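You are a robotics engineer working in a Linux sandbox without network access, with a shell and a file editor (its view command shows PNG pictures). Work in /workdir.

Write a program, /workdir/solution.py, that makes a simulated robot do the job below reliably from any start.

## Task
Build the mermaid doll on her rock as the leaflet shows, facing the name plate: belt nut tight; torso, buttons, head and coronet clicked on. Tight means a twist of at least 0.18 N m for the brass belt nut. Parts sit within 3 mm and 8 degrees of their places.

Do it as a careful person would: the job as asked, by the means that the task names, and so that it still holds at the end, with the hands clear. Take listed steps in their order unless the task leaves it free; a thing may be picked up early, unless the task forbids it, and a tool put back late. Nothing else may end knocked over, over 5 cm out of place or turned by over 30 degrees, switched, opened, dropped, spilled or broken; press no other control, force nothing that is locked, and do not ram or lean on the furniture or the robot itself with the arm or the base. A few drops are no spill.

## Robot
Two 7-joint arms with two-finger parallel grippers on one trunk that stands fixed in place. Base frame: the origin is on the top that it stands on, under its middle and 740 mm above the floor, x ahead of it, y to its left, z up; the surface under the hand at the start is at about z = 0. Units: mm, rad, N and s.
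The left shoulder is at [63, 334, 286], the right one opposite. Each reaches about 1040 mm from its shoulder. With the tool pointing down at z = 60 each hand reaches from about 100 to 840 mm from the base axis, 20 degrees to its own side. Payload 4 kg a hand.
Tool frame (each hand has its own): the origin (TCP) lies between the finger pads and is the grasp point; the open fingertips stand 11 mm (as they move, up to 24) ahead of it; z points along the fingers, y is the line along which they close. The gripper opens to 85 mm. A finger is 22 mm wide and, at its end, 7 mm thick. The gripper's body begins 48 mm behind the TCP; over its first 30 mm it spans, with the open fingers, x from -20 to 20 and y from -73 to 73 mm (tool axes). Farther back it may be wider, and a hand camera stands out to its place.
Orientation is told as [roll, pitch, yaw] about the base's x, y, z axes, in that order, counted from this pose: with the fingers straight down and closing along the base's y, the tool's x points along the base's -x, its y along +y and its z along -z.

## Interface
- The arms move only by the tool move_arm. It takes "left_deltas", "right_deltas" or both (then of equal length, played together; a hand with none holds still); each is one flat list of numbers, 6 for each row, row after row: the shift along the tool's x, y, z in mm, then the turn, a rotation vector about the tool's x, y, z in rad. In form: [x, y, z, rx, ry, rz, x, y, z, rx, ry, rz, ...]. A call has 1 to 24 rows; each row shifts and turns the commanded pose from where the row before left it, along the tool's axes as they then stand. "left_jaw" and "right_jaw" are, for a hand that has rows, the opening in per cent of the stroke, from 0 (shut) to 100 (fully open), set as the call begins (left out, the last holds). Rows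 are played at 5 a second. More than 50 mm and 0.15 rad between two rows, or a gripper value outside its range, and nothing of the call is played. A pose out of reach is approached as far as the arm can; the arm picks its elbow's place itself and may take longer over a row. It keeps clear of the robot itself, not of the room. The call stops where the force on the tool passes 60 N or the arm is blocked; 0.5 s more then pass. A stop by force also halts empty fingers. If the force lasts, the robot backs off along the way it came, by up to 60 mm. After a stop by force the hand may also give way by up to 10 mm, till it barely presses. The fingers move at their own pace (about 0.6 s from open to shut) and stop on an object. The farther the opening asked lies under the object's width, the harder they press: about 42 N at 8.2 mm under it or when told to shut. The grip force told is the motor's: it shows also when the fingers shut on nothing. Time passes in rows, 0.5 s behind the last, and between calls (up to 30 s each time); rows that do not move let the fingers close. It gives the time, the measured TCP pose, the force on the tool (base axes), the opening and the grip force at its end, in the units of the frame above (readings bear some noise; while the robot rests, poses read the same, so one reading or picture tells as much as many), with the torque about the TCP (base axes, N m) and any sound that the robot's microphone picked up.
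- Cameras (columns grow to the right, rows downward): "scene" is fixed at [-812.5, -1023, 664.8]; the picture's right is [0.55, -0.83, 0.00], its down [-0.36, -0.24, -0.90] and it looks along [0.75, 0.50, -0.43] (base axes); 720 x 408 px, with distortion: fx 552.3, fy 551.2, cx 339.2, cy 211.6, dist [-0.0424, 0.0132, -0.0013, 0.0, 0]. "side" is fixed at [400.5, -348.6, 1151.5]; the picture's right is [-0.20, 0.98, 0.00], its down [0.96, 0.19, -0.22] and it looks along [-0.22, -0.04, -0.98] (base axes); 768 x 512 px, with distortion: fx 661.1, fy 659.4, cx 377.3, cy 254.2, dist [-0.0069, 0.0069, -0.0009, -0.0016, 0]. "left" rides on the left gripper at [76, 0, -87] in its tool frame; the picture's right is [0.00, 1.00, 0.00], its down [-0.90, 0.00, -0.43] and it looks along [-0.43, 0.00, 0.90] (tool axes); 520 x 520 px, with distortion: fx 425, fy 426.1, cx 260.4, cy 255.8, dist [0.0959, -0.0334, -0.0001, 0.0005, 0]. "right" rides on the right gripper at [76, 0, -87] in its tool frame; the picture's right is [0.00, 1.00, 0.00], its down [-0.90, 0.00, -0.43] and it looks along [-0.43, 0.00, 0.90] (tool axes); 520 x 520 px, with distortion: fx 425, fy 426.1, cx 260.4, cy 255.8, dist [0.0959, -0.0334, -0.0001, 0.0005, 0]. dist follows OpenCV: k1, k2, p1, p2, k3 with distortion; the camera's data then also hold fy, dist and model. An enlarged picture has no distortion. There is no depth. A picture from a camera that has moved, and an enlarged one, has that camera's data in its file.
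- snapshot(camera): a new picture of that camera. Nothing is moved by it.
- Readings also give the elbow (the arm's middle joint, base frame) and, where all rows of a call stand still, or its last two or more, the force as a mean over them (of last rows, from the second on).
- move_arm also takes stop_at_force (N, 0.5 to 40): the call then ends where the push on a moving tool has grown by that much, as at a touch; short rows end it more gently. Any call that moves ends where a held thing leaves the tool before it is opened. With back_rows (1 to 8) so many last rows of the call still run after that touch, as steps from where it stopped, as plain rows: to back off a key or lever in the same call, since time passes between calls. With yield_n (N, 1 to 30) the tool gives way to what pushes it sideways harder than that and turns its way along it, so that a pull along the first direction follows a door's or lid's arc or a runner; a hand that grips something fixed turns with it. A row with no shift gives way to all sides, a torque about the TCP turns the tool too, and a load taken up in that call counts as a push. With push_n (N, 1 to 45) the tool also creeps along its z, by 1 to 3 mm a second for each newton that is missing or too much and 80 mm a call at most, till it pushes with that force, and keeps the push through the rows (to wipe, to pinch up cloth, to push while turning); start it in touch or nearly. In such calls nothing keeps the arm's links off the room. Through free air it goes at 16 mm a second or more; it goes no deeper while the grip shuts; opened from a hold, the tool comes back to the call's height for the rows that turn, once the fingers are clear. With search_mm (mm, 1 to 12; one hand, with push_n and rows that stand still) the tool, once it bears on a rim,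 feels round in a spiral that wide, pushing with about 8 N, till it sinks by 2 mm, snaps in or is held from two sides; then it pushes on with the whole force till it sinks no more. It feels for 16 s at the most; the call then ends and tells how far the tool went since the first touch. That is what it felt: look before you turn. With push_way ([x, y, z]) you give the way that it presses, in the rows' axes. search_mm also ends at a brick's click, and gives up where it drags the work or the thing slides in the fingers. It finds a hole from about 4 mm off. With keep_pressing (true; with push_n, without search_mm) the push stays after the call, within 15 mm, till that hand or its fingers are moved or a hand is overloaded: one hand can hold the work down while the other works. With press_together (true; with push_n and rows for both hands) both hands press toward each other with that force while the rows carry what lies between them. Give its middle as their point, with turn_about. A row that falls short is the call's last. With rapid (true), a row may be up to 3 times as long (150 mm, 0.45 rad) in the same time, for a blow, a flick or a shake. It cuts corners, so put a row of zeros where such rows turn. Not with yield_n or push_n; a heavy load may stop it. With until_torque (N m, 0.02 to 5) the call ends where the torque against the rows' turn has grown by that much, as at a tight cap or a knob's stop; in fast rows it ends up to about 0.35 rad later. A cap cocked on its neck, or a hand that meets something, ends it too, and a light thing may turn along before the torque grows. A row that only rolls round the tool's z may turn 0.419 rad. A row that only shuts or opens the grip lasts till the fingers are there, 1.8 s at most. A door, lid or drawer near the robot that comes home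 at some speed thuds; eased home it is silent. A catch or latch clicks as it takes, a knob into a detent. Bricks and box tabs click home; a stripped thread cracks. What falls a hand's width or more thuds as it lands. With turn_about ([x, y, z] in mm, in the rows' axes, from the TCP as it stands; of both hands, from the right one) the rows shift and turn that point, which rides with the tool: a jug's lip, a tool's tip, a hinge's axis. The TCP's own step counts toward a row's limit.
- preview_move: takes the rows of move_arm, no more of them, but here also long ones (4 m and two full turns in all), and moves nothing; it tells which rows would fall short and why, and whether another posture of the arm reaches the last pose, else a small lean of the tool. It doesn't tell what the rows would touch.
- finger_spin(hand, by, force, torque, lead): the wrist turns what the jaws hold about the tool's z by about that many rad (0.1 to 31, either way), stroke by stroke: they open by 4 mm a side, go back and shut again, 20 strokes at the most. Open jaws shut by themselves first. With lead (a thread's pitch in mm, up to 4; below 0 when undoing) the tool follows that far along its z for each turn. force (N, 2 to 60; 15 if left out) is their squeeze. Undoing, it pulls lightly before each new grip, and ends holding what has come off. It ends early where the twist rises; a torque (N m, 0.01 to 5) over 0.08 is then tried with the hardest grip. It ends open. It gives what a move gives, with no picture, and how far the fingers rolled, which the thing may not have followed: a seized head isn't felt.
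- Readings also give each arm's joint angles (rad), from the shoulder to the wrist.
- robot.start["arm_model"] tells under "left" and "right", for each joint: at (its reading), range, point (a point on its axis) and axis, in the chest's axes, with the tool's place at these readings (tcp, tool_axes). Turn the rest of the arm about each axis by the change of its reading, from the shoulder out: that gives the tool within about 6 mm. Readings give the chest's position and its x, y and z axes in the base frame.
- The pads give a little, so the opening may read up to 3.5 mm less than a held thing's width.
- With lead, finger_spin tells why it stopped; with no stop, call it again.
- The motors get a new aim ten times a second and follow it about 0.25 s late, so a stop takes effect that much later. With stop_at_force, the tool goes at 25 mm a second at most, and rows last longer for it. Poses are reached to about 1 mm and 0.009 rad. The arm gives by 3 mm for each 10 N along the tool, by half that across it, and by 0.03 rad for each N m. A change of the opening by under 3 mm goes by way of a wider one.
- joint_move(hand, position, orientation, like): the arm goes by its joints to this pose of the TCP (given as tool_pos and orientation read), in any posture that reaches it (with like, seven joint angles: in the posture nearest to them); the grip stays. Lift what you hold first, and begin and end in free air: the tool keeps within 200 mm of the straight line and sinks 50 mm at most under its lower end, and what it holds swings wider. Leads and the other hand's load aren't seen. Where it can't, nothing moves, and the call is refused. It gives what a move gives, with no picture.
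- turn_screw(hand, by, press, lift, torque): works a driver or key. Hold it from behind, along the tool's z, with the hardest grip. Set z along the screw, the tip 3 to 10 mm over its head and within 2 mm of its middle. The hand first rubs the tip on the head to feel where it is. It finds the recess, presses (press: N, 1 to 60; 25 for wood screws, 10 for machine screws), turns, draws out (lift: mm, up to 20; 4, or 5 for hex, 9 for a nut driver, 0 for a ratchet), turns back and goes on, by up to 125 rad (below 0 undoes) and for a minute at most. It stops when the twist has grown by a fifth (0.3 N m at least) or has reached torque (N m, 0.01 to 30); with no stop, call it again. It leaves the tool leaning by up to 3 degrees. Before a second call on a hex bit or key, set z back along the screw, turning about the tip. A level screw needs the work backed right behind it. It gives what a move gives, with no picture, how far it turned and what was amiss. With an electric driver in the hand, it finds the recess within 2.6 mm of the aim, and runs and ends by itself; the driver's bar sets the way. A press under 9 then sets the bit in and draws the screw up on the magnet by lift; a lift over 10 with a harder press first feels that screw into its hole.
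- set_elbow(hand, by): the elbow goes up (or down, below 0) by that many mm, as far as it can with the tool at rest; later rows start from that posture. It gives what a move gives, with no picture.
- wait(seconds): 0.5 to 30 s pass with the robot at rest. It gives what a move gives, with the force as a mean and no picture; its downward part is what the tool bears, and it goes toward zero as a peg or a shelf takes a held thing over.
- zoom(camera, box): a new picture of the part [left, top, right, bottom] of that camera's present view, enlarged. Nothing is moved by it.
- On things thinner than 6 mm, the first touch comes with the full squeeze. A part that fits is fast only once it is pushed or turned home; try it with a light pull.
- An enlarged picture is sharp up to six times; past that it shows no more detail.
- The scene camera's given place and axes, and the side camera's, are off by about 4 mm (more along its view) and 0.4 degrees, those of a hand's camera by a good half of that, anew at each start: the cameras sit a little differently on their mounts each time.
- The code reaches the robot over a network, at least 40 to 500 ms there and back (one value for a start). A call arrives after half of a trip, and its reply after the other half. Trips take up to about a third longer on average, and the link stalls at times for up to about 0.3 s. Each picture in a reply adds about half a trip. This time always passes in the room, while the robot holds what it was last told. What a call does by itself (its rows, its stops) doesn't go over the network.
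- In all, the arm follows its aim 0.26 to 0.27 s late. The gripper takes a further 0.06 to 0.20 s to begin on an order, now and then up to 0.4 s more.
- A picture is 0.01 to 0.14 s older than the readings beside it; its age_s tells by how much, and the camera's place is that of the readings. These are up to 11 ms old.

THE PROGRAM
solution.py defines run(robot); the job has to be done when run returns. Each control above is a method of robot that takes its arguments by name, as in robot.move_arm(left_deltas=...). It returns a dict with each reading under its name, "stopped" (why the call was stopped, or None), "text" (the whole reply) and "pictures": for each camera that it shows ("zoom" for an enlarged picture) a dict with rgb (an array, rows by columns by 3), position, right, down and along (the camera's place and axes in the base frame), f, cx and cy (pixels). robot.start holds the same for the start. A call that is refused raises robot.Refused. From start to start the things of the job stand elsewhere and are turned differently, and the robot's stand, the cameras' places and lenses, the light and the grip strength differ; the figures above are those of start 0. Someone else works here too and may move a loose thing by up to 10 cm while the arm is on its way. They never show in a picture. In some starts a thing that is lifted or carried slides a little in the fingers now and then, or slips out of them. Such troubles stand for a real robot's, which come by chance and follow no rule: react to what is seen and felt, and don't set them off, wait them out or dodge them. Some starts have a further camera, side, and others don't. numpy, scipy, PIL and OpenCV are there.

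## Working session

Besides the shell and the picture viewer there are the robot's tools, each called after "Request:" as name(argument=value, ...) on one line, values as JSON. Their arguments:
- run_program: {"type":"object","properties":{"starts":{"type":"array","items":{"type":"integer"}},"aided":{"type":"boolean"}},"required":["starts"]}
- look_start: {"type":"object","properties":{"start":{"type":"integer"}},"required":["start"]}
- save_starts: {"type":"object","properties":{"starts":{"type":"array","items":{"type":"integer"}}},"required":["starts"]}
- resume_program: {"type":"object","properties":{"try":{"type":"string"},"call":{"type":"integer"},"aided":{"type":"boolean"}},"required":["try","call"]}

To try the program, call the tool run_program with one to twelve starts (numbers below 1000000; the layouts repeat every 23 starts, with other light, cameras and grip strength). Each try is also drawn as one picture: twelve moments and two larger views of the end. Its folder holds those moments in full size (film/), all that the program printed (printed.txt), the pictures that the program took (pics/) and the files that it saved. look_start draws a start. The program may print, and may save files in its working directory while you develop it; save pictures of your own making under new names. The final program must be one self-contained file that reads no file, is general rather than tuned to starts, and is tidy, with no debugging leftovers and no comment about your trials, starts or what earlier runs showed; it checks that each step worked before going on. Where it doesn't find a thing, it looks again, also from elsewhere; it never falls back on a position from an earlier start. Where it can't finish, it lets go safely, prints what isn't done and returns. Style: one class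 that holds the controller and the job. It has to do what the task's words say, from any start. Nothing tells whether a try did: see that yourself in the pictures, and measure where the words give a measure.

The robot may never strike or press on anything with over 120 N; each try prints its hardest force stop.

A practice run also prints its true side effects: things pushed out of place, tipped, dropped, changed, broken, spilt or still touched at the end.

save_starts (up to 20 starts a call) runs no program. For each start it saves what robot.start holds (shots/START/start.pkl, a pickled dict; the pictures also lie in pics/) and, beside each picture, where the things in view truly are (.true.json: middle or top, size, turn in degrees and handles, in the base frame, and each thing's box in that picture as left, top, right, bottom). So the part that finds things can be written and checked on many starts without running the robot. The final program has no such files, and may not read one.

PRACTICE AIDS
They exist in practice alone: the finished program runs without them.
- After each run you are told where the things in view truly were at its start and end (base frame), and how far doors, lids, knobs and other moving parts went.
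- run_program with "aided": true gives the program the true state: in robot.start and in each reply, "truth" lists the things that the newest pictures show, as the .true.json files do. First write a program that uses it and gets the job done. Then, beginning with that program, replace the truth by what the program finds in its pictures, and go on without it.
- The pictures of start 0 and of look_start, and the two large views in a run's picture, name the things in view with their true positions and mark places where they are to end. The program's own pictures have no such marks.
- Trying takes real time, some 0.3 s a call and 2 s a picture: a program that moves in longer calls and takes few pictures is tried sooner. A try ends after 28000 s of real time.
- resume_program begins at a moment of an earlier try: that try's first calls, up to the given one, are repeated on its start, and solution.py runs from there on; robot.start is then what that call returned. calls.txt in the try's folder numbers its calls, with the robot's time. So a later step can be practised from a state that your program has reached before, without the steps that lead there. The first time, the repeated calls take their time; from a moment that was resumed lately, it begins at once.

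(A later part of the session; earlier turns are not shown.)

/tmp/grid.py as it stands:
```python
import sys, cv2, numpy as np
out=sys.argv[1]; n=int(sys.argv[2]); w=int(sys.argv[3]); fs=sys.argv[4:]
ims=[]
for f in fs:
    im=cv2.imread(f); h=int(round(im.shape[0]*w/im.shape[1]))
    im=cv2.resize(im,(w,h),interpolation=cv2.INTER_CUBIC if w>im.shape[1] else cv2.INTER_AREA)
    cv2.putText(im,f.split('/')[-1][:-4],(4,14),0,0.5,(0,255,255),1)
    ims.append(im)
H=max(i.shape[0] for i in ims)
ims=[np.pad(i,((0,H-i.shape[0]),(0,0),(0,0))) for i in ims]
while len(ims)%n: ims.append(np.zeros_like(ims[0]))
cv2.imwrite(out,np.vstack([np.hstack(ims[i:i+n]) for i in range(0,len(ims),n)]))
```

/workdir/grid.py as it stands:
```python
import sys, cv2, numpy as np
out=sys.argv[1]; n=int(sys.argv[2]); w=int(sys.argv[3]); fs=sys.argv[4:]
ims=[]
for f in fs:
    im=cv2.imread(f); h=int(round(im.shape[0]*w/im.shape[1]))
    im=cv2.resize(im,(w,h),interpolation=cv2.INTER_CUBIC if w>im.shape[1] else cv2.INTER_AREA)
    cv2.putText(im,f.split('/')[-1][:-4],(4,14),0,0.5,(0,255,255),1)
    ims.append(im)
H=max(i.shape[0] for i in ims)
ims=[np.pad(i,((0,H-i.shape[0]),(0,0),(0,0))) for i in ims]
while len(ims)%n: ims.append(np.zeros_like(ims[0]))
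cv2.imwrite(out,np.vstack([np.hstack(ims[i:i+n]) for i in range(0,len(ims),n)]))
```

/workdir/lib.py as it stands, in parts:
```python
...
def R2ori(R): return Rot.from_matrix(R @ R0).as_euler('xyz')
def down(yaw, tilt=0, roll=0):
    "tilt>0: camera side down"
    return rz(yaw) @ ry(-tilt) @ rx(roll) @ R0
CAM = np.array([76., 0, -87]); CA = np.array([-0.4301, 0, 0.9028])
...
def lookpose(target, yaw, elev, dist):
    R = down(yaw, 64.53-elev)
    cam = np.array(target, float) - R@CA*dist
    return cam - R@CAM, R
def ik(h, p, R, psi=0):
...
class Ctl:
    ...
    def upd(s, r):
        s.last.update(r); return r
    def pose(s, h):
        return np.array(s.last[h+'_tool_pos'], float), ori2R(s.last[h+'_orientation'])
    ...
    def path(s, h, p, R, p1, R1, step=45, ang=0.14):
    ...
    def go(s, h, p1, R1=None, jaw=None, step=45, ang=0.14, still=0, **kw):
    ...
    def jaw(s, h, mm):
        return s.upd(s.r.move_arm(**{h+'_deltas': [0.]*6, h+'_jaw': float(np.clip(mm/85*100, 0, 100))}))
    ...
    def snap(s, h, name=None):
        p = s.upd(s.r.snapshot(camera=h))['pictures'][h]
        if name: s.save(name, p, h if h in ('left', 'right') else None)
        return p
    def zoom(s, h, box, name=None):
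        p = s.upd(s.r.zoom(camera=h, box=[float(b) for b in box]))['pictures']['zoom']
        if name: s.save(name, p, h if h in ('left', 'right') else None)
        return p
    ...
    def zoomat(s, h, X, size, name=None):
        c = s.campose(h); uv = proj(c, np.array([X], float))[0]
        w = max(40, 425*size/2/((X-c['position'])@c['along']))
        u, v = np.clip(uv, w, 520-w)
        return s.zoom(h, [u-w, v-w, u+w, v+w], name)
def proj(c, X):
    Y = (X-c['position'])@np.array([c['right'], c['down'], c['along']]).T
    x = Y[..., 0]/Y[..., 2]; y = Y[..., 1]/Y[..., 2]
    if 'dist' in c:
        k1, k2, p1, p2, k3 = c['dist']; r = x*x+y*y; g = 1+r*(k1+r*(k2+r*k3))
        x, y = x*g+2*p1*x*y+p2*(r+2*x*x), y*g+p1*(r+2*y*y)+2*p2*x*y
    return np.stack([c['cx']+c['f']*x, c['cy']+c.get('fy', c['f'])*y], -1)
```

View /tmp/g.png

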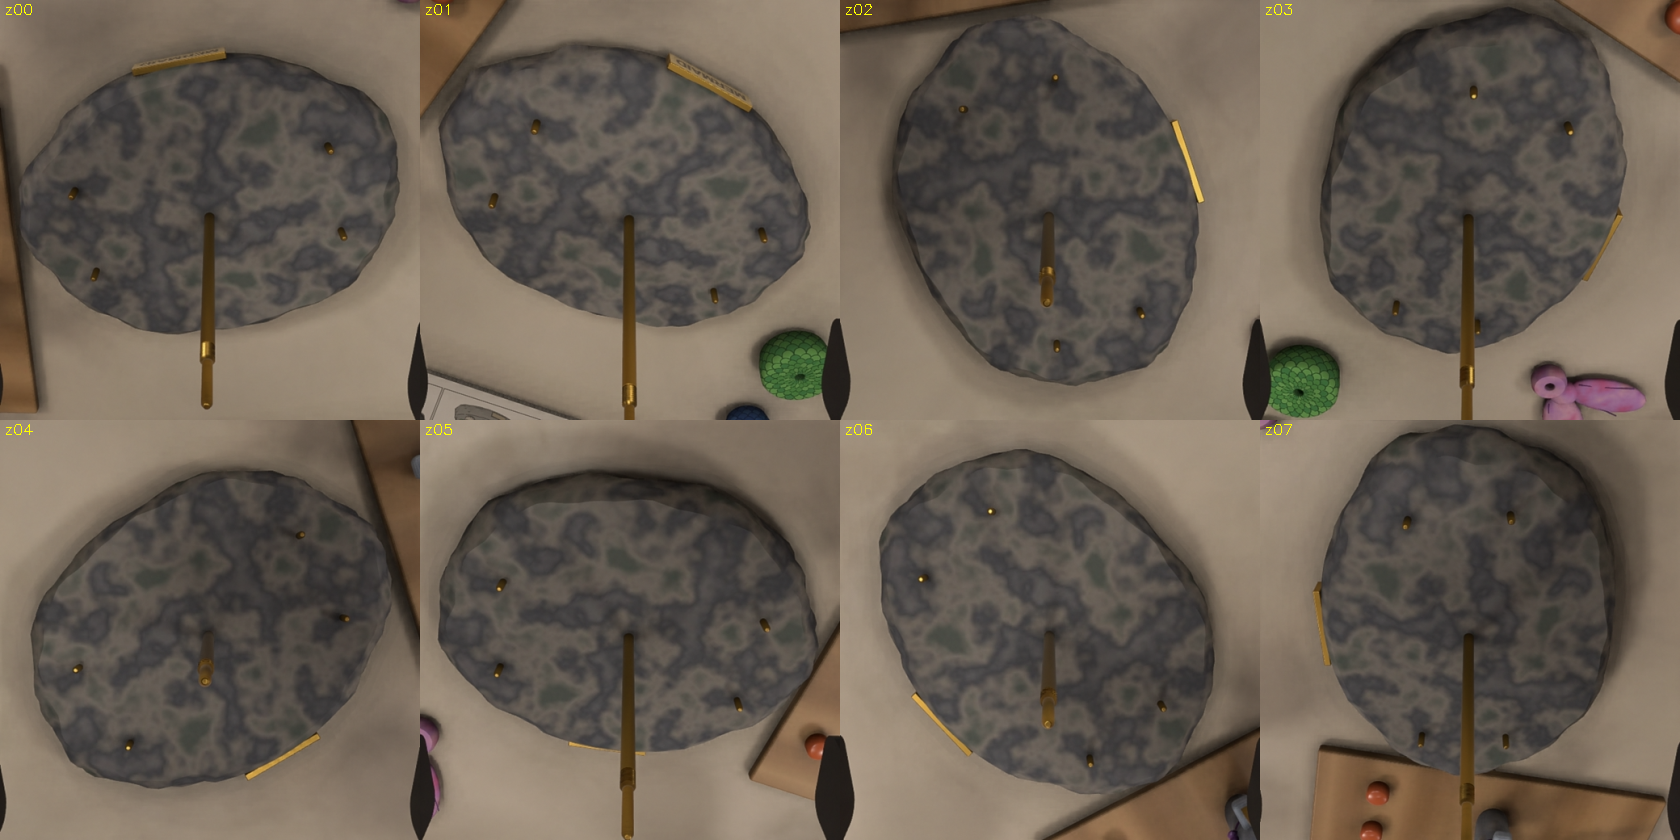

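```bash
cd /workdir; cat > /tmp/ba.py <<'E'
import sys; sys.path.insert(0,'/workdir')
from lib import *
from scipy.optimize import least_squares
np.set_printoptions(precision=3)
run=sys.argv[1]; kind=sys.argv[2]
V=[pickle.load(open(f'runs/{run}/{kind}{i:02d}.pkl','rb')) for i in range(13)]
C=np.array([279,101.]); res=0.4; N=600; Z=25
g=(np.arange(N)-N/2)*res
G=np.stack(np.broadcast_arrays(C[0]+g[None,:],C[1]+g[:,None],Z),-1)
def rect(v):
    uv=proj(v,G).astype(np.float32); im=cv2.remap(v['rgb'],uv[...,0],uv[...,1],cv2.INTER_CUBIC).astype(np.float32)
    l=np.log(im.mean(2)+5); l=cv2.GaussianBlur(l,(0,0),1.5)-cv2.GaussianBlur(l,(0,0),12)
    return np.clip(128+l*400,0,255).astype(np.uint8)
I=[rect(v) for v in V]
m=np.zeros((N,N),np.uint8); cv2.ellipse(m,(N//2,N//2),(int(90/res),int(62/res)),-99,0,360,255,-1)
P0=cv2.goodFeaturesToTrack(I[4],150,0.02,18,mask=m,blockSize=11)
obs=[]
for k,v in enumerate(V):
    P,st,err=cv2.calcOpticalFlowPyrLK(I[4],I[k],P0,None,winSize=(31,31),maxLevel=2)
    A,inl=cv2.findHomography(P0,P,cv2.RANSAC,1.0)
    ok=inl.ravel()>0
    X=np.c_[C+(P[:,0]-N/2)*res,np.full(len(P),Z)]
    obs.append((np.where(ok)[0],proj(v,X)[ok])); print(ok.sum(),end=' ')
print()
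X0=np.c_[C+(P0[:,0]-N/2)*res,np.full(len(P0),Z)]
for src in ('cam','tool'):
  for sp,sr in ((1e-3,1e-6),(0.5,0.001)):
    def cam(k,x):
        v=dict(V[k]); 
        if src=='cam': Rc=np.array([v['right'],v['down'],v['along']]).T; pc=v['position']
        else:
            p,R=v['tool']; Rc=R@np.array([[0,1,0],[-.9028,0,-.4301],CA]).T; pc=p+R@CAM
        d=x[10+6*k:16+6*k]
        pc=pc+Rc@x[:3]+d[:3]*sp; Rc=Rot.from_rotvec(d[3:]*sr).as_matrix()@Rc@Rot.from_rotvec(x[3:6]*1e-3).as_matrix()
        v.update(position=pc,right=Rc[:,0],down=Rc[:,1],along=Rc[:,2],f=v['f']*(1+x[6]*1e-3),fy=v.get('fy',v['f'])*(1+x[6]*1e-3))
        return v
    n0=10+6*13
    def f(x):
        X=np.c_[X0[:,:2]+x[n0:].reshape(-1,2),Z+x[7]+(X0[:,:2]-C)@x[8:10]*1e-3]
        r=[((proj(cam(k,x),X[i])-uv)/V[k]['f']*340/0.1).ravel() for k,(i,uv) in enumerate(obs)]
        return np.concatenate(r+[x[10:n0],x[n0:]/20,x[:3]/3,x[3:6]/5,x[6:7]/3])
    o=least_squares(f,np.zeros(n0+2*len(X0)),loss='soft_l1',max_nfev=12); x=o.x
    print(src,sp,'rms mm',0.1*np.sqrt(np.mean(o.fun[:-n0-2*len(X0)]**2)),'he',x[:7],'plane',x[7:10])
    if sp>0.1: d=x[10:n0].reshape(-1,6); print('  per-view std',d[:,:3].std(0)*sp,d[:,3:].std(0)*sr*1e3)
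E
python3 /tmp/ba.py 006_start1 z; python3 /tmp/ba.py 006_start1 v
```

```text
68 57 70 74 88 67 72 54 69 65 71 67 73 
cam 0.001 rms mm 0.2339758551260602 he [ 1.543 -4.075 -0.595 -2.531 -1.635 -0.621 -0.015] plane [ 2.4    0.527 -0.546]
cam 0.5 rms mm 0.2760414959425373 he [ 0.897 -3.146 -0.832  0.752  0.322 -0.006 -0.251] plane [ 1.634  0.036 -0.31 ]
  per-view std [0.265 0.219 0.394] [0.339 0.359 0.667]
tool 0.001 rms mm 0.30645764257686686 he [ 0.705 -2.773 -0.823 -0.324  0.232  0.132 -0.224] plane [ 3.31   0.092 -0.548]
tool 0.5 rms mm 0.3888306298875404 he [ 0.759 -2.815 -0.591  0.747  0.289  0.147 -0.176] plane [ 1.853  0.015 -0.155]
  per-view std [0.176 0.19  0.255] [0.287 0.221 0.479]
73 66 81 79 97 75 78 61 72 73 77 79 82 
cam 0.001 rms mm 0.2711461555682619 he [ 1.329 -3.705 -0.609 -1.679 -0.65  -0.059 -0.171] plane [ 2.394  0.459 -0.988]
cam 0.5 rms mm 0.12951482300587772 he [ 1.031 -3.153 -0.9    0.515  0.277  0.008 -0.272] plane [ 1.407 -0.037 -0.192]
  per-view std [0.236 0.191 0.287] [0.257 0.27  0.718]
tool 0.001 rms mm 0.2824119480776224 he [ 0.685 -3.118 -1.008 -1.316  0.698  0.322 -0.287] plane [ 3.144  0.016 -0.644]
tool 0.5 rms mm 0.17076773994771205 he [ 0.821 -2.763 -0.966  0.477  0.339  0.31  -0.285] plane [ 1.82  -0.001 -0.09 ]
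  per-view std [0.243 0.22  0.263] [0.257 0.268 0.657]
```

```bash
cd /workdir; python3 - <<'E'
s=open('/tmp/ba.py').read()
s=s.replace("o=least_squares(f,np.zeros(n0+2*len(X0)),loss='soft_l1',max_nfev=12); x=o.x","""x=np.zeros(n0+2*len(X0)); r0=f(x); J=np.stack([(f(x+e*1e-2)-r0)/1e-2 for e in np.eye(len(x))],1); w=np.ones(len(r0))
    for it in range(8):
        r=f(x); 
        if it>1: w[:-len(x)+3]=1/np.sqrt(1+(r[:-len(x)+3]/2)**2)
        H=(J.T*w)@J; x=x-np.linalg.solve(H+1e-9*np.eye(len(x)),J.T@(w*r))
    class o: fun=f(x)
    print('   sd',np.sqrt(np.diag(np.linalg.inv(H)))[:8])""")
open('/tmp/ba.py','w').write(s)
E
python3 /tmp/ba.py 006_start1 z; python3 /tmp/ba.py 006_start1 v
```

```text
68 57 70 74 88 67 72 54 69 65 71 67 73 
   sd [0.066 0.057 0.441 0.166 0.194 0.569 1.229 0.019]
cam 0.001 rms mm 0.1425584748107602 he [ 1.752 -4.331 -2.877 -3.063 -2.235 -1.264  0.962] plane [ 2.404  0.755 -0.137]
   sd [0.323 0.347 1.997 0.419 0.902 1.638 1.4   0.725]
cam 0.5 rms mm 0.05866550425725208 he [ 0.972 -3.699 -1.145 -1.366  0.004 -3.026  1.336] plane [ 2.463  0.184 -0.118]
  per-view std [0.119 0.129 0.077] [0.18  0.255 0.246]
   sd [0.069 0.06  0.473 0.173 0.203 0.584 1.226 0.018]
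tool 0.001 rms mm 0.18063851954974008 he [  0.923  -3.8   -10.654  -2.576  -0.243  -1.011 -15.736] plane [ 3.363 -0.403 -0.413]
   sd [0.324 0.347 1.997 0.419 0.902 1.637 1.403 0.724]
tool 0.5 rms mm 0.058784952508905614 he [ 0.863 -3.25  -0.778 -1.39  -0.147 -2.169  1.317] plane [3.053 0.02  0.499]
  per-view std [0.14  0.133 0.196] [0.491 0.248 1.148]
73 66 81 79 97 75 78 61 72 73 77 79 82 
   sd [0.063 0.055 0.419 0.16  0.185 0.545 1.209 0.018]
cam 0.001 rms mm 0.15597846528067644 he [ 1.488 -4.422 -1.597 -3.709 -1.132 -2.444  2.76 ] plane [ 2.323  0.858 -0.219]
   sd [0.314 0.344 1.991 0.406 0.872 1.587 1.351 0.722]
cam 0.5 rms mm 0.05958324307266886 he [ 0.804 -3.797 -0.901 -1.998  0.837 -3.73   1.25 ] plane [ 2.402  0.422 -0.288]
  per-view std [0.113 0.151 0.102] [0.254 0.208 0.188]
   sd [0.067 0.057 0.452 0.167 0.197 0.556 1.202 0.017]
tool 0.001 rms mm 0.19154125618699466 he [  0.599  -4.164 -10.297  -3.783   1.011  -2.079 -17.806] plane [ 3.228 -0.32  -0.821]
   sd [0.314 0.344 1.992 0.406 0.872 1.586 1.354 0.721]
tool 0.5 rms mm 0.05972681216796191 he [ 0.761 -3.391 -0.444 -2.017  0.49  -2.71   1.23 ] plane [2.942 0.295 0.237]
  per-view std [0.116 0.167 0.222] [0.452 0.282 1.145]
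```

```bash
cd /workdir; cat > solution.py <<'E'
import sys, os
sys.path.insert(0,'/workdir')
from lib import *
def run(robot):
    c = Ctl(robot)
    sc = robot.start['pictures']['scene']
    P = np.array([200,-130,150.])
    d = P-sc['position']; az = np.degrees(np.arctan2(d[1],d[0]))
    c.go('right',[200,-130,260],down(az+90))
    c.go('right',P,down(az+90),still=2)
    def z(name,dz,half):
        u,v = proj(sc,P+[0,0,dz]); v=max(v,half*0.57); c.zoom('scene',[u-half,v-half*0.57,u+half,v+half*0.57],name); c.snap('right',name+'_h')
    z('side1',70,150); z('side2',10,60)
    c.go('right',P,down(az+180),still=2)
    z('f85',70,150)
    for w in (85,60,40,20,0):
        r=c.jaw('right',w); print(w,r['right_opening'],r['right_grasp_force'],r['time']); z(f'g{w:02d}',30,80)
    c.jaw('right',85)
    def cam():
        p=c.snap('right'); return p['position']
    c0=cam()
    np.set_printoptions(precision=2)
    R=c.pose('right')[1]; tot=np.zeros(3)
    for d in [(0,0,0),(.4,0,0),(.4,0,0),(-.4,0,0),(-.4,0,0),(0,.5,0),(0,-.5,0),(0,0,-.5),(0,0,.5),(0,0,-20),(0,0,20),(30,0,0),(-30,0,0),(0,30,0),(0,-30,0)]:
        r=c.upd(robot.move_arm(right_deltas=list(map(float,d))+[0.]*3)); tot+=d
        a=cam(); b=cam()
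        print(d, R.T@(a-c0)-tot, R.T@(b-c0)-tot, R.T@(np.array(r['right_tool_pos'])-P)-tot, r['time'])
E
```

```text
(no output)
```

Request:
run_program(starts=[1])

```text
start 1: the program ran to its end; ended at 69 s after 72 calls; force stops 0; side effects: none; picture: runs/007_start1/film.png
truly, at the start (base frame, mm): display rock middle [279.0, 101.0, 88.0], turned -99.0 degrees; pink tail fin middle [172.0, 257.0, 6.0], turned -126.0 degrees; purple tail section middle [183.0, 428.0, 12.0], turned -80.0 degrees; blue tail section middle [452.0, 266.0, 12.0], turned -99.0 degrees; teal tail section middle [394.0, 346.0, 12.0], turned -99.0 degrees; green tail section middle [371.0, 264.0, 12.0], turned -99.0 degrees; yellow hip frill middle [492.0, 329.0, 5.0], turned -97.0 degrees; right doll arm middle [325.0, -118.0, 53.0], turned -111.0 degrees; left doll arm middle [299.0, -186.0, 53.0], turned -111.0 degrees; pearl necklace middle [160.0, -110.0, 12.0], turned -111.0 degrees; red yarn wig middle [222.0, -191.0, 47.0], turned -111.0 degrees; red coral middle [320.0, 357.0, 31.0], turned -99.0 degrees; felt seaweed middle [308.0, 428.0, 35.0], turned -134.0 degrees; orange starfish middle [234.0, 336.0, 7.0], turned -134.0 degrees; white sea urchin middle [537.0, 392.0, 10.0], turned -113.0 degrees; brass belt nut middle [416.0, 424.0, 6.0], turned -99.0 degrees
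truly, at the end (base frame, mm): display rock middle [279.0, 101.0, 88.0], turned -99.0 degrees; pink tail fin middle [172.0, 257.0, 6.0], turned -126.0 degrees; purple tail section middle [183.0, 428.0, 12.0], turned -80.0 degrees; blue tail section middle [452.0, 266.0, 12.0], turned -99.0 degrees; teal tail section middle [394.0, 346.0, 12.0], turned -99.0 degrees; green tail section middle [371.0, 264.0, 12.0], turned -99.0 degrees; yellow hip frill middle [492.0, 329.0, 5.0], turned -97.0 degrees; right doll arm middle [325.0, -118.0, 53.0], turned -111.0 degrees; left doll arm middle [299.0, -186.0, 53.0], turned -111.0 degrees; pearl necklace middle [160.0, -110.0, 12.0], turned -111.0 degrees; red yarn wig middle [222.0, -191.0, 47.0], turned -111.0 degrees; red coral middle [320.0, 357.0, 31.0], turned -99.0 degrees; felt seaweed middle [308.0, 428.0, 35.0], turned -134.0 degrees; orange starfish middle [234.0, 336.0, 7.0], turned -134.0 degrees; white sea urchin middle [537.0, 392.0, 10.0], turned -113.0 degrees; brass belt nut middle [416.0, 424.0, 6.0], turned -99.0 degrees
85 85.1 0.0 19.2
60 59.9 0.0 22.0
40 40.0 0.1 24.8
20 20.0 0.0 27.4
0 0.0 29.7 30.1
(0, 0, 0) [0. 0. 0.] [0. 0. 0.] [ 0.87 -0.32  1.  ] 34.9
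(0.4, 0, 0) [0.88 0.58 0.1 ] [0.88 0.58 0.1 ] [1.79 0.71 1.1 ] 37.2
(0.4, 0, 0) [0.48 0.58 0.1 ] [0.48 0.58 0.1 ] [1.33 0.58 1.1 ] 39.5
(-0.4, 0, 0) [0.88 0.58 0.1 ] [0.88 0.58 0.1 ] [1.73 0.58 1.1 ] 41.9
(-0.4, 0, 0) [1.28 0.58 0.1 ] [1.28 0.58 0.1 ] [2.13 0.58 1.1 ] 44.2
(0, 0.5, 0) [1.28 0.08 0.1 ] [1.28 0.08 0.1 ] [2.13 0.08 1.1 ] 46.6
(0, -0.5, 0) [1.28 0.58 0.1 ] [ 0.94 -0.51  0.2 ] [2.13 0.58 1.1 ] 49.0
(0, 0, -0.5) [ 0.81 -0.44 -0.5 ] [ 0.81 -0.44 -0.5 ] [ 1.9  -0.79  0.7 ] 51.4
(0, 0, 0.5) [ 0.87 -0.32  0.1 ] [ 0.9  -0.41 -0.  ] [ 1.77 -0.73  1.5 ] 53.7
(0, 0, -20) [ 1.23 -0.63 -0.9 ] [ 1.23 -0.63 -0.7 ] [ 1.84 -0.84  0.3 ] 56.0
(0, 0, 20) [ 1.23 -0.71 -0.3 ] [ 1.23 -0.71 -0.4 ] [ 1.87 -1.01  1.1 ] 58.5
(30, 0, 0) [ 0.51 -0.23 -0.6 ] [ 0.57 -0.1  -0.7 ] [ 1.52 -0.07  0.4 ] 60.9
(-30, 0, 0) [ 0.48 -0.14 -0.6 ] [ 0.48 -0.14 -0.5 ] [ 1.01 -0.69  0.6 ] 63.2
(0, 30, 0) [-0.35 -0.78  0.52] [-0.35 -0.78  0.62] [ 0.5  -0.78  1.62] 65.6
(0, -30, 0) [-0.43 -0.27  0.7 ] [-0.47 -0.18  0.6 ] [ 0.47 -0.69  2.  ] 68.0
```

```bash
cd /workdir/runs/007_start1; python3 ../../grid.py /tmp/g.png 3 640 side1.png side2.png f85.png g85.png g60.png g40.png g20.png g00.png;  python3 ../../grid.py /tmp/g2.png 4 400 g85_h.png g40_h.png g20_h.png g00_h.png
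```

```text
(no output)
```

View /tmp/g.png

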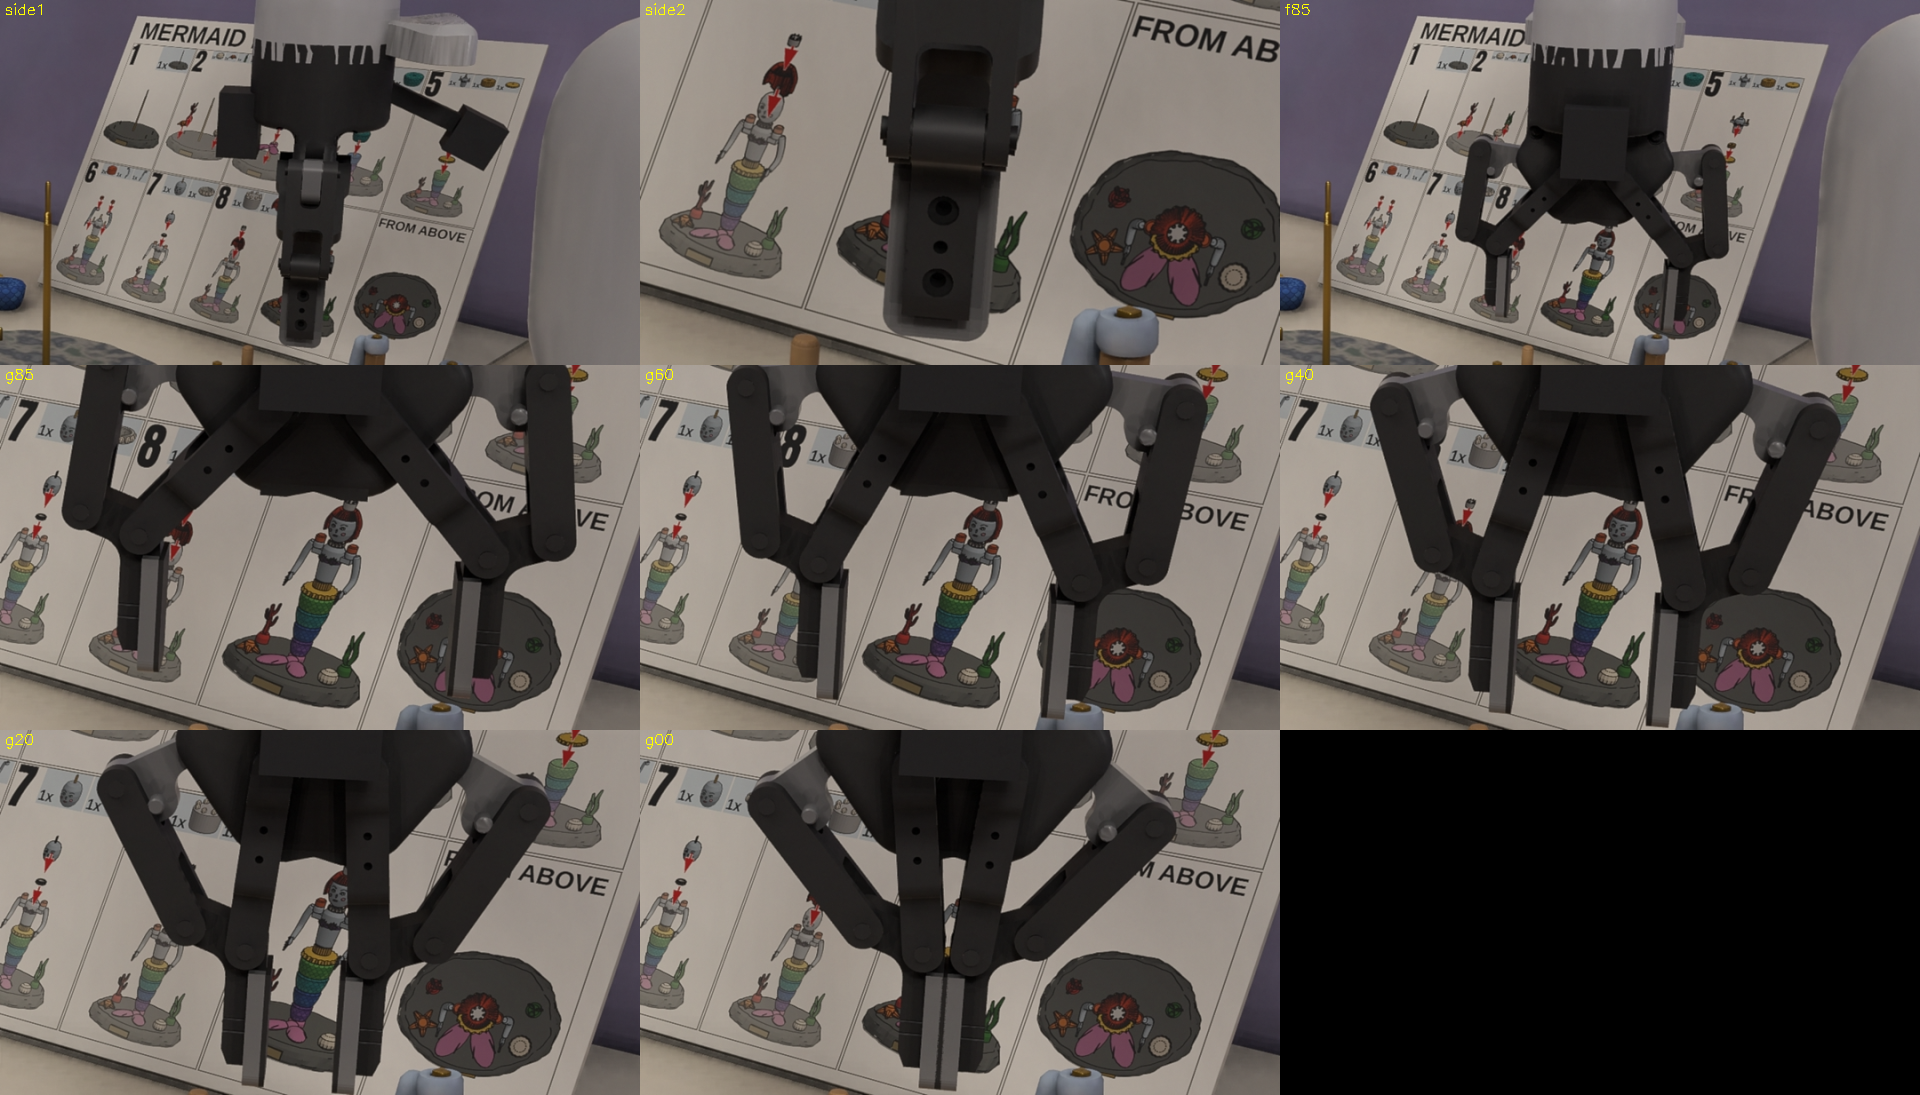

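View /tmp/g2.png

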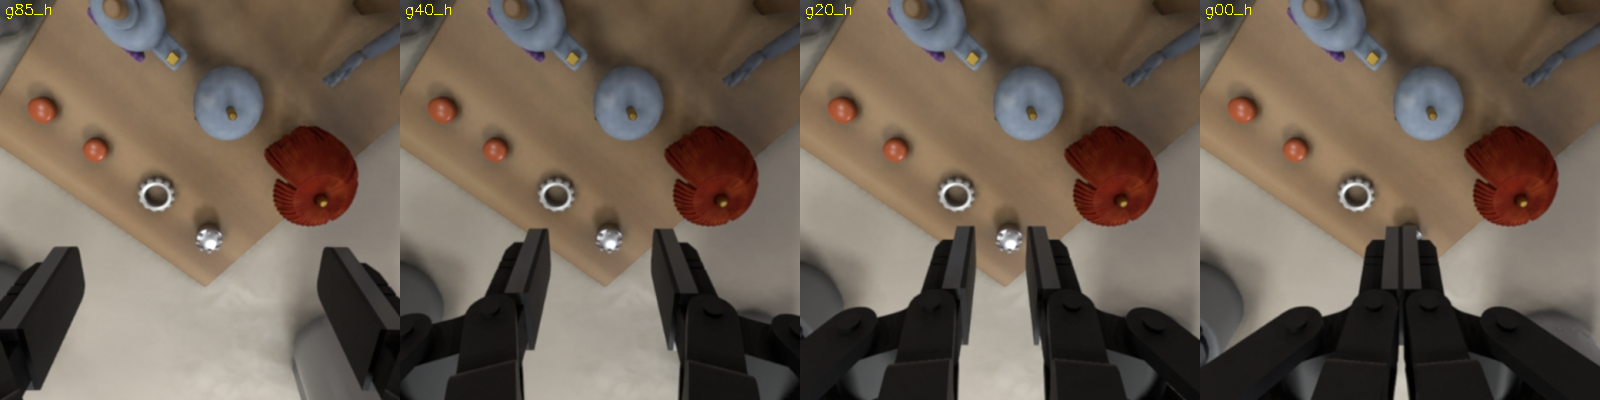

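```bash
cd /workdir; python3 - <<'E'
from lib import *
def ray(c,u,v):
    return np.array(c['along'])+np.array(c['right'])*(u-c['cx'])/c['f']+np.array(c['down'])*(v-c['cy'])/c['f']
J=lambda i: json.load(open(f'runs/003_start1/pics/{i:03d}_zoom.json'))
def hit(c,u,v,n,p0):
    r=ray(c,u,v); o=np.array(c['position']); return o+r*((p0-o)@n)/(r@n)
z=np.array([0,0,1.])
BL=hit(J(3),100,270,z,z*3); BR=hit(J(5),478,185,z,z*3); e=(BR-BL)/np.linalg.norm(BR-BL)
print(BL,BR,hit(J(1),210.75,41.25,e,BL),hit(J(2),552,57,e,BR), np.degrees(np.arctan2(e[1],e[0])))
# gripper measures
c=pickle.load(open('runs/007_start1/side1.pkl','rb')); h=pickle.load(open('runs/007_start1/side1_h.pkl','rb')); p,R=h['tool']
for n,(u,v) in dict(tip=(300,347),boxTL=(219,88),boxBL=(217,156),camA=(471,105),camB=(508,130),camC=(485,170),camD=(441,143),stalk=(393,92),visA=(478,30),visB=(477,65),visC=(390,60),bodyL=(253,100),bodyR=(392,100),bodyLb=(262,128),knL=(277,160),knR=(351,160),k2L=(280,260),k2R=(333,260)).items():
    print(n,R.T@(hit(c,u*720/640,v*720/640,R[:,1],p)-p))
c=pickle.load(open('runs/007_start1/f85.pkl','rb')); p,R=pickle.load(open('runs/007_start1/f85_h.pkl','rb'))['tool']
for n,(u,v) in dict(tipL=(1507,318),outL=(1457,232),outL2=(1467,148),outR=(1728,250),visL=(1525,25),visR=(1685,25),palm=(1590,222),boxL=(1563,150),boxR=(1627,150)).items():
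    print(n,R.T@(hit(c,(u-1280)*720/640,v*720/640,R[:,0],p)-p))
E
```

```text
[529.74 280.02   3.  ] [ 460.46 -138.75    3.  ] [676.42 255.75 264.96] [ 604.35 -162.55  265.75] -99.39359205003055
tip [-1.78  0.   28.47]
boxTL [ -56.45    0.   -120.02]
boxBL [-55.49  -0.   -81.42]
camA [  76.15    0.   -116.32]
camB [  95.83    0.   -103.9 ]
camC [ 86.85   0.   -81.79]
camD [ 63.24   0.   -95.2 ]
stalk [  36.21    0.   -121.58]
visA [  75.41   -0.   -155.58]
visB [  76.87    0.   -137.46]
visC [  33.14    0.   -138.6 ]
bodyL [ -37.39    0.   -114.1 ]
bodyR [  36.09    0.   -117.26]
bodyLb [-31.5    0.   -98.66]
knL [-22.14   0.   -81.01]
knR [ 17.6    0.   -83.28]
k2L [-16.6    0.   -23.04]
k2R [ 12.54  -0.   -25.43]
tipL [  0.   -45.02  13.38]
outL [  0.   -76.37 -37.1 ]
outL2 [ -0.   -72.51 -87.19]
outR [  0.    73.17 -36.74]
visL [   0.    -43.49 -157.21]
visR [   0.     40.07 -158.74]
palm [  0.    -1.55 -47.94]
boxL [  0.   -18.93 -88.54]
boxR [  0.    15.49 -90.15]
```

```bash
cd /workdir; cat >> lib.py <<'E'
def tip(w): return 11+np.sqrt(57.15**2-(w/2-5.5)**2)-43.55
def hand_dist(P, w):
    "distance of tool-frame points from the hand"
    t = tip(w); a = w/2
    B = np.array([[-11,11,a,a+7,t-38,t],[-9,9,a+7,a+14,t-38,t-5],[-16,16,a,a+33,t-56,t-36],[-20,20,0,max(a+33,50),-60,t-54],[-20,20,0,73,-95,-60 if w<60 else -48],[-20,20,0,30,-95,-48],
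        [-56,-37,0,18,-120,-81],[63,96,0,14,-117,-81],[36,70,0,5,-126,-100],[30,78,0,45,-160,-135]])
    Q = P.copy(); Q[..., 1] = np.abs(Q[..., 1])
    d = np.maximum(B[:, ::2]-Q[..., None, :], Q[..., None, :]-B[:, 1::2])
    d = (np.linalg.norm(np.maximum(d, 0), axis=-1)+np.minimum(d.max(-1), 0)).min(-1)
    r = np.hypot(P[..., 0], P[..., 1]); z = P[..., 2]
    for rad, z0, z1 in ((38, -200, -92), (52, -360, -200)):
        d = np.minimum(d, np.hypot(np.maximum(r-rad, 0), np.maximum(np.maximum(z0-z, z-z1), 0)))
    return d
def cyl(x, y, r, h, z0=0):
    a = np.linspace(0, 2*np.pi, max(4, int(r)), endpoint=False)
    return np.array([[x+q*np.cos(t), y+q*np.sin(t), z] for t in a for z in np.linspace(z0, h, int((h-z0)/10)+2) for q in (r,)]+[[x, y, h]])
def room(truth):
    O = [cyl(60, 330, 55, 350), cyl(60, -330, 55, 350), cyl(0, 0, 60, 140), cyl(-30, 0, 40, 600)]
    rock = [t for t in truth if t['name'] == 'display rock'][0]['centre']; o = np.array([rock[0]-279, rock[1]-101, 0])
    A, B, C = np.array([[530, 280, 3], [460, -139, 3], [676, 256, 265.]])
    u, v = np.meshgrid(np.linspace(0, 1, 43), np.linspace(0, 1, 31))
    O.append(o+A+u.reshape(-1, 1)*(B-A)+v.reshape(-1, 1)*(C-A))
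    O.append(o+np.array([60, 330, 0])+A+u.reshape(-1, 1)*(A-B)*0.8+v.reshape(-1, 1)*(C-A)-[30, 130, 0])
    for t in truth:
        x, y, z = t['centre']
        if t['name'] == 'display rock': O += [cyl(x, y, 4, 177), cyl(x, y, 100, 40)]
        else: O.append(cyl(x, y, max(t['size'][:2])/2, t['foot_top_z'][1]))
    return np.vstack(O)
E
cat > solution.py <<'E'
import sys, os
sys.path.insert(0,'/workdir')
from lib import *
def run(robot):
    c = Ctl(robot); truth=robot.start['truth']; T={t['name']:t for t in truth}
    O=np.vstack([room(truth),cyl(270,-70,35,90),cyl(246,-130,20,70)])
    c.go('right', [250,-600,380], down(-20))
    c.go('left', [380,250,330], down(0))
    def ok(p,R):
        q=ik('left',p,R)
        return q is not None and abs(q[6])<2.8 and abs(q[5])<1.9 and abs(q[4])<2.5 and q[3]<2.4 and hand_dist((O-p)@R,85).min()>22 and p[2]>60
    def goto(p,R):
        p0,R0_=c.pose('left')
        if not all(hand_dist((O-a)@b,85).min()>20 and ik('left',a,b) is not None for a,b in c.path('left',p0,R0_,p,R,20,0.07)):
            H=300
            c.go('left',[p0[0],p0[1],max(H,p0[2])],R0_); c.go('left',[p[0],p[1],H],R)
        c.go('left',p,R,still=2)
    def view(name,X,yaw,el,dist,items):
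        for dy,de in sorted([(a,b) for a in range(-40,41,10) for b in range(0,30,5)],key=lambda a:abs(a[0])+2*a[1]):
            p,R=lookpose(X,yaw+dy,min(el+de,88),dist)
            if ok(p,R): break
        else: print('none',name); return
        goto(p,R); print(name,yaw+dy,el+de)
        for n,Y,size in items: c.zoomat('left',np.array(Y,float),size,f'{n}_{name}')
    rock=np.array([279,101,28.])
    for i,(yaw,el,d) in enumerate([(0,85,340),(60,50,330),(130,60,330),(200,45,330),(270,80,330)]):
        view(f'{i}',rock,yaw,el,d,[('rock',rock,240)])
    for i,(yaw,el,d) in enumerate([(280,30,260),(200,30,260),(80,30,260)]):
        view(f'{i}',rock+[0,0,100],yaw,el,d,[('rodtop',rock+[0,0,125],70),('rockl',rock+[0,0,20],200)])
    C=lambda n:T[n]['centre']
    tray=[('torso',(268,-68,48),100),('head',(246,-130,40),80),('wig',C('red yarn wig'),85),('rarm',C('right doll arm'),90),('larm',C('left doll arm'),90)]
    small=[('neck',C('pearl necklace'),45),('crown',(144,-152,16),45),('butt',(183,-48,12),75)]
    for i,(yaw,el) in enumerate([(-20,85),(-30,40),(250,25),(160,30),(70,30)]):
        view(f'{i}',np.array([250,-135,45.]),yaw,el,300,tray+small+[('tray',(245,-135,30),300)])
    g1=[('coral',C('red coral'),75),('weed',C('felt seaweed'),85),('star',C('orange starfish'),55),('teal',C('teal tail section'),65),('nut',C('brass belt nut'),45),('purple',C('purple tail section'),50)]
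    for i,(yaw,el) in enumerate([(90,88),(100,25),(180,25),(270,25),(0,40)]):
        view(f'{i}',np.array([310,385,20.]),yaw,el,290,g1)
    g2=[('green',C('green tail section'),70),('blue',C('blue tail section'),58),('frill',C('yellow hip frill'),72),('urchin',C('white sea urchin'),48)]
    for i,(yaw,el) in enumerate([(90,88),(60,30),(290,30)]):
        view(f'{i}',np.array([455,320,10.]),yaw,el,280,g2)
    for i,(yaw,el) in enumerate([(180,80),(200,30),(130,30)]):
        view(f'{i}',np.array(C('pink tail fin')),yaw,el,280,[('fin',C('pink tail fin'),110)])
    A,B,D=np.array([[530, 280, 3], [460, -139, 3], [676, 256, 265.]])
    L=lambda u,v:A+u*(B-A)+v*(D-A)
    view('0',L(0.75,0.25),-9,30,300,[('above',L(0.88,0.2),90),('final',L(0.69,0.24),130),('finalb',L(0.69,0.14),85)])
E
```

```text
(no output)
```

Request:
run_program(starts=[1], aided=true)

```text
start 1: the program crashed; ended at 61 s after 32 calls; force stops 0; side effects: none; picture: runs/008_start1/film.png
truly, at the start (base frame, mm): display rock middle [279.0, 101.0, 88.0], turned -99.0 degrees; pink tail fin middle [172.0, 257.0, 6.0], turned -126.0 degrees; purple tail section middle [183.0, 428.0, 12.0], turned -80.0 degrees; blue tail section middle [452.0, 266.0, 12.0], turned -99.0 degrees; teal tail section middle [394.0, 346.0, 12.0], turned -99.0 degrees; green tail section middle [371.0, 264.0, 12.0], turned -99.0 degrees; yellow hip frill middle [492.0, 329.0, 5.0], turned -97.0 degrees; right doll arm middle [325.0, -118.0, 53.0], turned -111.0 degrees; left doll arm middle [299.0, -186.0, 53.0], turned -111.0 degrees; pearl necklace middle [160.0, -110.0, 12.0], turned -111.0 degrees; red yarn wig middle [222.0, -191.0, 47.0], turned -111.0 degrees; red coral middle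 [320.0, 357.0, 31.0], turned -99.0 degrees; felt seaweed middle [308.0, 428.0, 35.0], turned -134.0 degrees; orange starfish middle [234.0, 336.0, 7.0], turned -134.0 degrees; white sea urchin middle [537.0, 392.0, 10.0], turned -113.0 degrees; brass belt nut middle [416.0, 424.0, 6.0], turned -99.0 degrees
truly, at the end (base frame, mm): display rock middle [279.0, 101.0, 88.0], turned -99.0 degrees; pink tail fin middle [172.0, 257.0, 6.0], turned -126.0 degrees; purple tail section middle [183.0, 428.0, 12.0], turned -80.0 degrees; blue tail section middle [452.0, 266.0, 12.0], turned -99.0 degrees; teal tail section middle [394.0, 346.0, 12.0], turned -99.0 degrees; green tail section middle [371.0, 264.0, 12.0], turned -99.0 degrees; yellow hip frill middle [492.0, 329.0, 5.0], turned -97.0 degrees; right doll arm middle [325.0, -118.0, 53.0], turned -111.0 degrees; left doll arm middle [299.0, -186.0, 53.0], turned -111.0 degrees; pearl necklace middle [160.0, -110.0, 12.0], turned -111.0 degrees; red yarn wig middle [222.0, -191.0, 47.0], turned -111.0 degrees; red coral middle [320.0, 357.0, 31.0], turned -99.0 degrees; felt seaweed middle [308.0, 428.0, 35.0], turned -134.0 degrees; orange starfish middle [234.0, 336.0, 7.0], turned -134.0 degrees; white sea urchin middle [537.0, 392.0, 10.0], turned -113.0 degrees; brass belt nut middle [416.0, 424.0, 6.0], turned -99.0 degrees
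0 0 85
short [42.37 59.   25.36] [ 3.06 -0.76  1.57  1.82  0.61  1.47  1.06]
1 60 50
short [-55.96  17.61   7.44] [ 3.06 -0.67  1.68  1.8   0.56  1.41  0.84]
2 130 60
3 200 45
short [ 5.9   3.52 -2.87] [ 3.06 -0.59  1.7   1.86  0.61  1.5  -3.06]
4 270 80
0 270 30
1 200 30
short [71.87 85.43  0.1 ] [ 3.06 -0.91  1.67  1.61  0.65  1.64 -0.9 ]
2 80 30
short [ 68.57 213.3   -6.58] [ 3.06 -0.89  1.69  1.61  0.63  1.62 -0.86]
0 -20 85
Traceback (most recent call last):
  File "solution.py", line 34, in run
    view(f'{i}',np.array([250,-135,45.]),yaw,el,300,tray+small+[('tray',(245,-135,30),300)])
    ~~~~^^^^^^^^^^^^^^^^^^^^^^^^^^^^^^^^^^^^^^^^^^^^^^^^^^^^^^^^^^^^^^^^^^^^^^^^^^^^^^^^^^^^
  File "solution.py", line 24, in view
    for n,Y,size in items: c.zoomat('left',np.array(Y,float),size,f'{n}_{name}')
                           ~~~~~~~~^^^^^^^^^^^^^^^^^^^^^^^^^^^^^^^^^^^^^^^^^^^^^
  File "/workdir/lib.py", line 96, in zoomat
    return s.zoom(h, [u-w, v-w, u+w, v+w], name)
           ~~~~~~^^^^^^^^^^^^^^^^^^^^^^^^^^^^^^^
  File "/workdir/lib.py", line 86, in zoom
    p = s.upd(s.r.zoom(camera=h, box=[float(b) for b in box]))['pictures']['zoom']
              ~~~~~~~~^^^^^^^^^^^^^^^^^^^^^^^^^^^^^^^^^^^^^^^
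Refused: -19.59927963724408 is not a number from 0 to 520
```

```bash
cd /workdir; python3 - <<'E'
s=open('solution.py').read()
s=s.replace("""        if not all(""","""        if abs(c.q('left')[2])>0.7 or not all(""")
s=s.replace("c.go('left',[p[0],p[1],H],R)","""
            ph=np.array([p[0],p[1],max(H,p[2])]); q=ik('left',ph,R)
            r=c.upd(robot.joint_move(hand='left',position=list(map(float,ph)),orientation=list(map(float,R2ori(R))),like=list(map(float,q)))); print('jm',q,c.q('left'),r['time'])""")
s=s.replace("R0_); \n","R0_)\n").replace("H=300","H=330")
s=s.replace("goto(p,R); print(name,yaw+dy,el+de)","goto(p,R); print(name,yaw+dy,el+de,c.q('left'))")
s=s.replace("q is not None and abs(q[6])","q is not None and ik('left',np.array([p[0],p[1],max(330,p[2])]),R) is not None and abs(q[6])")
open('solution.py','w').write(s)
s=open('lib.py').read()
s=s.replace("w = max(40, 425*size/2/((X-c['position'])@c['along']))","w = np.clip(425*size/2/((X-c['position'])@c['along']), 40, 259)")
open('lib.py','w').write(s)
E
```

```text
(no output)
```

Request:
run_program(starts=[1], aided=true)

```text
start 1: the program ran to its end; ended at 245 s after 146 calls; force stops 0; side effects: none; picture: runs/009_start1/film.png
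truly, at the start (base frame, mm): display rock middle [279.0, 101.0, 88.0], turned -99.0 degrees; pink tail fin middle [172.0, 257.0, 6.0], turned -126.0 degrees; purple tail section middle [183.0, 428.0, 12.0], turned -80.0 degrees; blue tail section middle [452.0, 266.0, 12.0], turned -99.0 degrees; teal tail section middle [394.0, 346.0, 12.0], turned -99.0 degrees; green tail section middle [371.0, 264.0, 12.0], turned -99.0 degrees; yellow hip frill middle [492.0, 329.0, 5.0], turned -97.0 degrees; right doll arm middle [325.0, -118.0, 53.0], turned -111.0 degrees; left doll arm middle [299.0, -186.0, 53.0], turned -111.0 degrees; pearl necklace middle [160.0, -110.0, 12.0], turned -111.0 degrees; red yarn wig middle [222.0, -191.0, 47.0], turned -111.0 degrees; red coral middle [320.0, 357.0, 31.0], turned -99.0 degrees; felt seaweed middle [308.0, 428.0, 35.0], turned -134.0 degrees; orange starfish middle [234.0, 336.0, 7.0], turned -134.0 degrees; white sea urchin middle [537.0, 392.0, 10.0], turned -113.0 degrees; brass belt nut middle [416.0, 424.0, 6.0], turned -99.0 degrees
truly, at the end (base frame, mm): display rock middle [279.0, 101.0, 88.0], turned -99.0 degrees; pink tail fin middle [172.0, 257.0, 6.0], turned -126.0 degrees; purple tail section middle [183.0, 428.0, 12.0], turned -80.0 degrees; blue tail section middle [452.0, 266.0, 12.0], turned -99.0 degrees; teal tail section middle [394.0, 346.0, 12.0], turned -99.0 degrees; green tail section middle [371.0, 264.0, 12.0], turned -99.0 degrees; yellow hip frill middle [492.0, 329.0, 5.0], turned -97.0 degrees; right doll arm middle [325.0, -118.0, 53.0], turned -111.0 degrees; left doll arm middle [299.0, -186.0, 53.0], turned -111.0 degrees; pearl necklace middle [160.0, -110.0, 12.0], turned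 -111.0 degrees; red yarn wig middle [222.0, -191.0, 47.0], turned -111.0 degrees; red coral middle [320.0, 357.0, 31.0], turned -99.0 degrees; felt seaweed middle [308.0, 428.0, 35.0], turned -134.0 degrees; orange starfish middle [234.0, 336.0, 7.0], turned -134.0 degrees; white sea urchin middle [537.0, 392.0, 10.0], turned -113.0 degrees; brass belt nut middle [416.0, 424.0, 6.0], turned -99.0 degrees
jm [ 0.59  0.25  0.    1.56 -0.2   1.63  2.56] [ 0.57  0.25 -0.02  1.56 -0.19  1.63  2.56] 19.6
0 0 85 [ 0.56  0.31 -0.04  1.72 -0.19  1.42  2.6 ]
1 60 50 [1.61 0.38 0.47 1.77 0.04 1.19 0.91]
2 130 60 [ 1.35  0.4   0.73  1.71 -0.26  1.22  0.33]
jm [ 0.32  0.38  0.    1.37 -0.21  1.66 -0.66] [ 0.32  0.38 -0.    1.37 -0.21  1.67 -0.66] 36.5
3 200 45 [ 0.32  0.48 -0.01  1.64 -0.21  1.3  -0.59]
short [ 2.8  -0.48 -0.97] [ 1.38  0.25  0.56  1.84  0.05  1.28 -2.42]
4 270 80 [ 1.38  0.25  0.56  1.84  0.05  1.28 -2.42]
0 270 30 [ 1.45 -0.39  1.41  2.37 -0.29  0.84 -1.42]
jm [ 0.26  0.5  -0.    1.3  -0.34  1.84 -0.62] [ 0.26  0.5   0.01  1.3  -0.34  1.85 -0.61] 54.8
1 200 30 [ 0.26  0.58  0.01  1.49 -0.33  1.58 -0.52]
2 80 30 [ 1.02  0.7  -0.42  1.34  0.45  1.74  0.26]
0 -20 85 [ 0.64  0.94 -1.02  1.04  0.44  1.67  2.02]
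jm [ 1.47 -0.06  0.    1.94  0.3   0.93  2.41] [ 1.31 -0.06 -0.15  1.94  0.29  0.92  2.42] 82.6
1 -50 40 [ 1.46  0.14 -0.02  2.25  0.57  0.45  2.06]
short [ 2.9 -1.  -0.9] [ 1.38 -0.06 -0.07  1.94  0.28  0.92  2.44]
jm [ 0.49  0.12  0.    1.84 -0.65  1.17 -1.46] [ 0.52  0.12  0.03  1.84 -0.66  1.18 -1.44] 106.8
2 250 30 [ 0.43  0.39 -0.07  2.14 -0.92  0.75 -0.99]
3 190 30 [ 0.62  1.   -0.13  0.86 -0.35  1.67 -0.86]
4 70 55 [ 1.17  0.82 -0.4   0.96  0.36  1.55  0.42]
0 90 88 [-0.48  0.22  0.24  2.1  -0.39  1.15  2.52]
short [ 0.75 -1.51 -3.12] [1.02 0.67 0.4  1.93 0.24 1.12 0.6 ]
1 100 25 [1.02 0.67 0.4  1.93 0.24 1.12 0.6 ]
short [-1.65  2.5   0.78] [ 0.19  0.98  0.6   1.26 -0.27  1.7   0.42]
2 180 25 [ 0.19  0.98  0.6   1.26 -0.27  1.7   0.42]
3 270 25 [-0.47  0.86  0.88  1.78 -0.73  1.6   0.13]
jm [-0.47 -0.29 -0.    2.02 -0.06  1.36 -2.32] [-0.47 -0.29  0.01  2.02 -0.06  1.36 -2.31] 181.9
4 -20 60 [-0.47 -0.11 -0.01  2.4  -0.08  0.81 -2.28]
short [-2.3  -0.47  2.54] [-0.74  0.5  -0.57  1.82 -0.17  0.98  1.89]
0 90 88 [-0.74  0.5  -0.57  1.82 -0.17  0.98  1.89]
1 60 35 [ 0.56  0.48 -0.27  2.1   0.81  0.93  0.67]
2 290 30 [-0.73  0.58  0.05  1.98 -0.7   1.   -0.62]
none 0
1 200 30 [-0.24  0.6  -0.22  1.99 -0.07  1.14 -0.28]
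2 140 40 [ 0.29  0.49 -0.49  2.03  0.22  1.12 -0.22]
jm [1.17 0.13 0.   1.82 0.64 0.94 1.81] [ 1.1   0.13 -0.08  1.82  0.65  0.95  1.79] 241.1
0 -9 30 [1.19 0.34 0.04 2.08 0.97 0.6  1.35]
```

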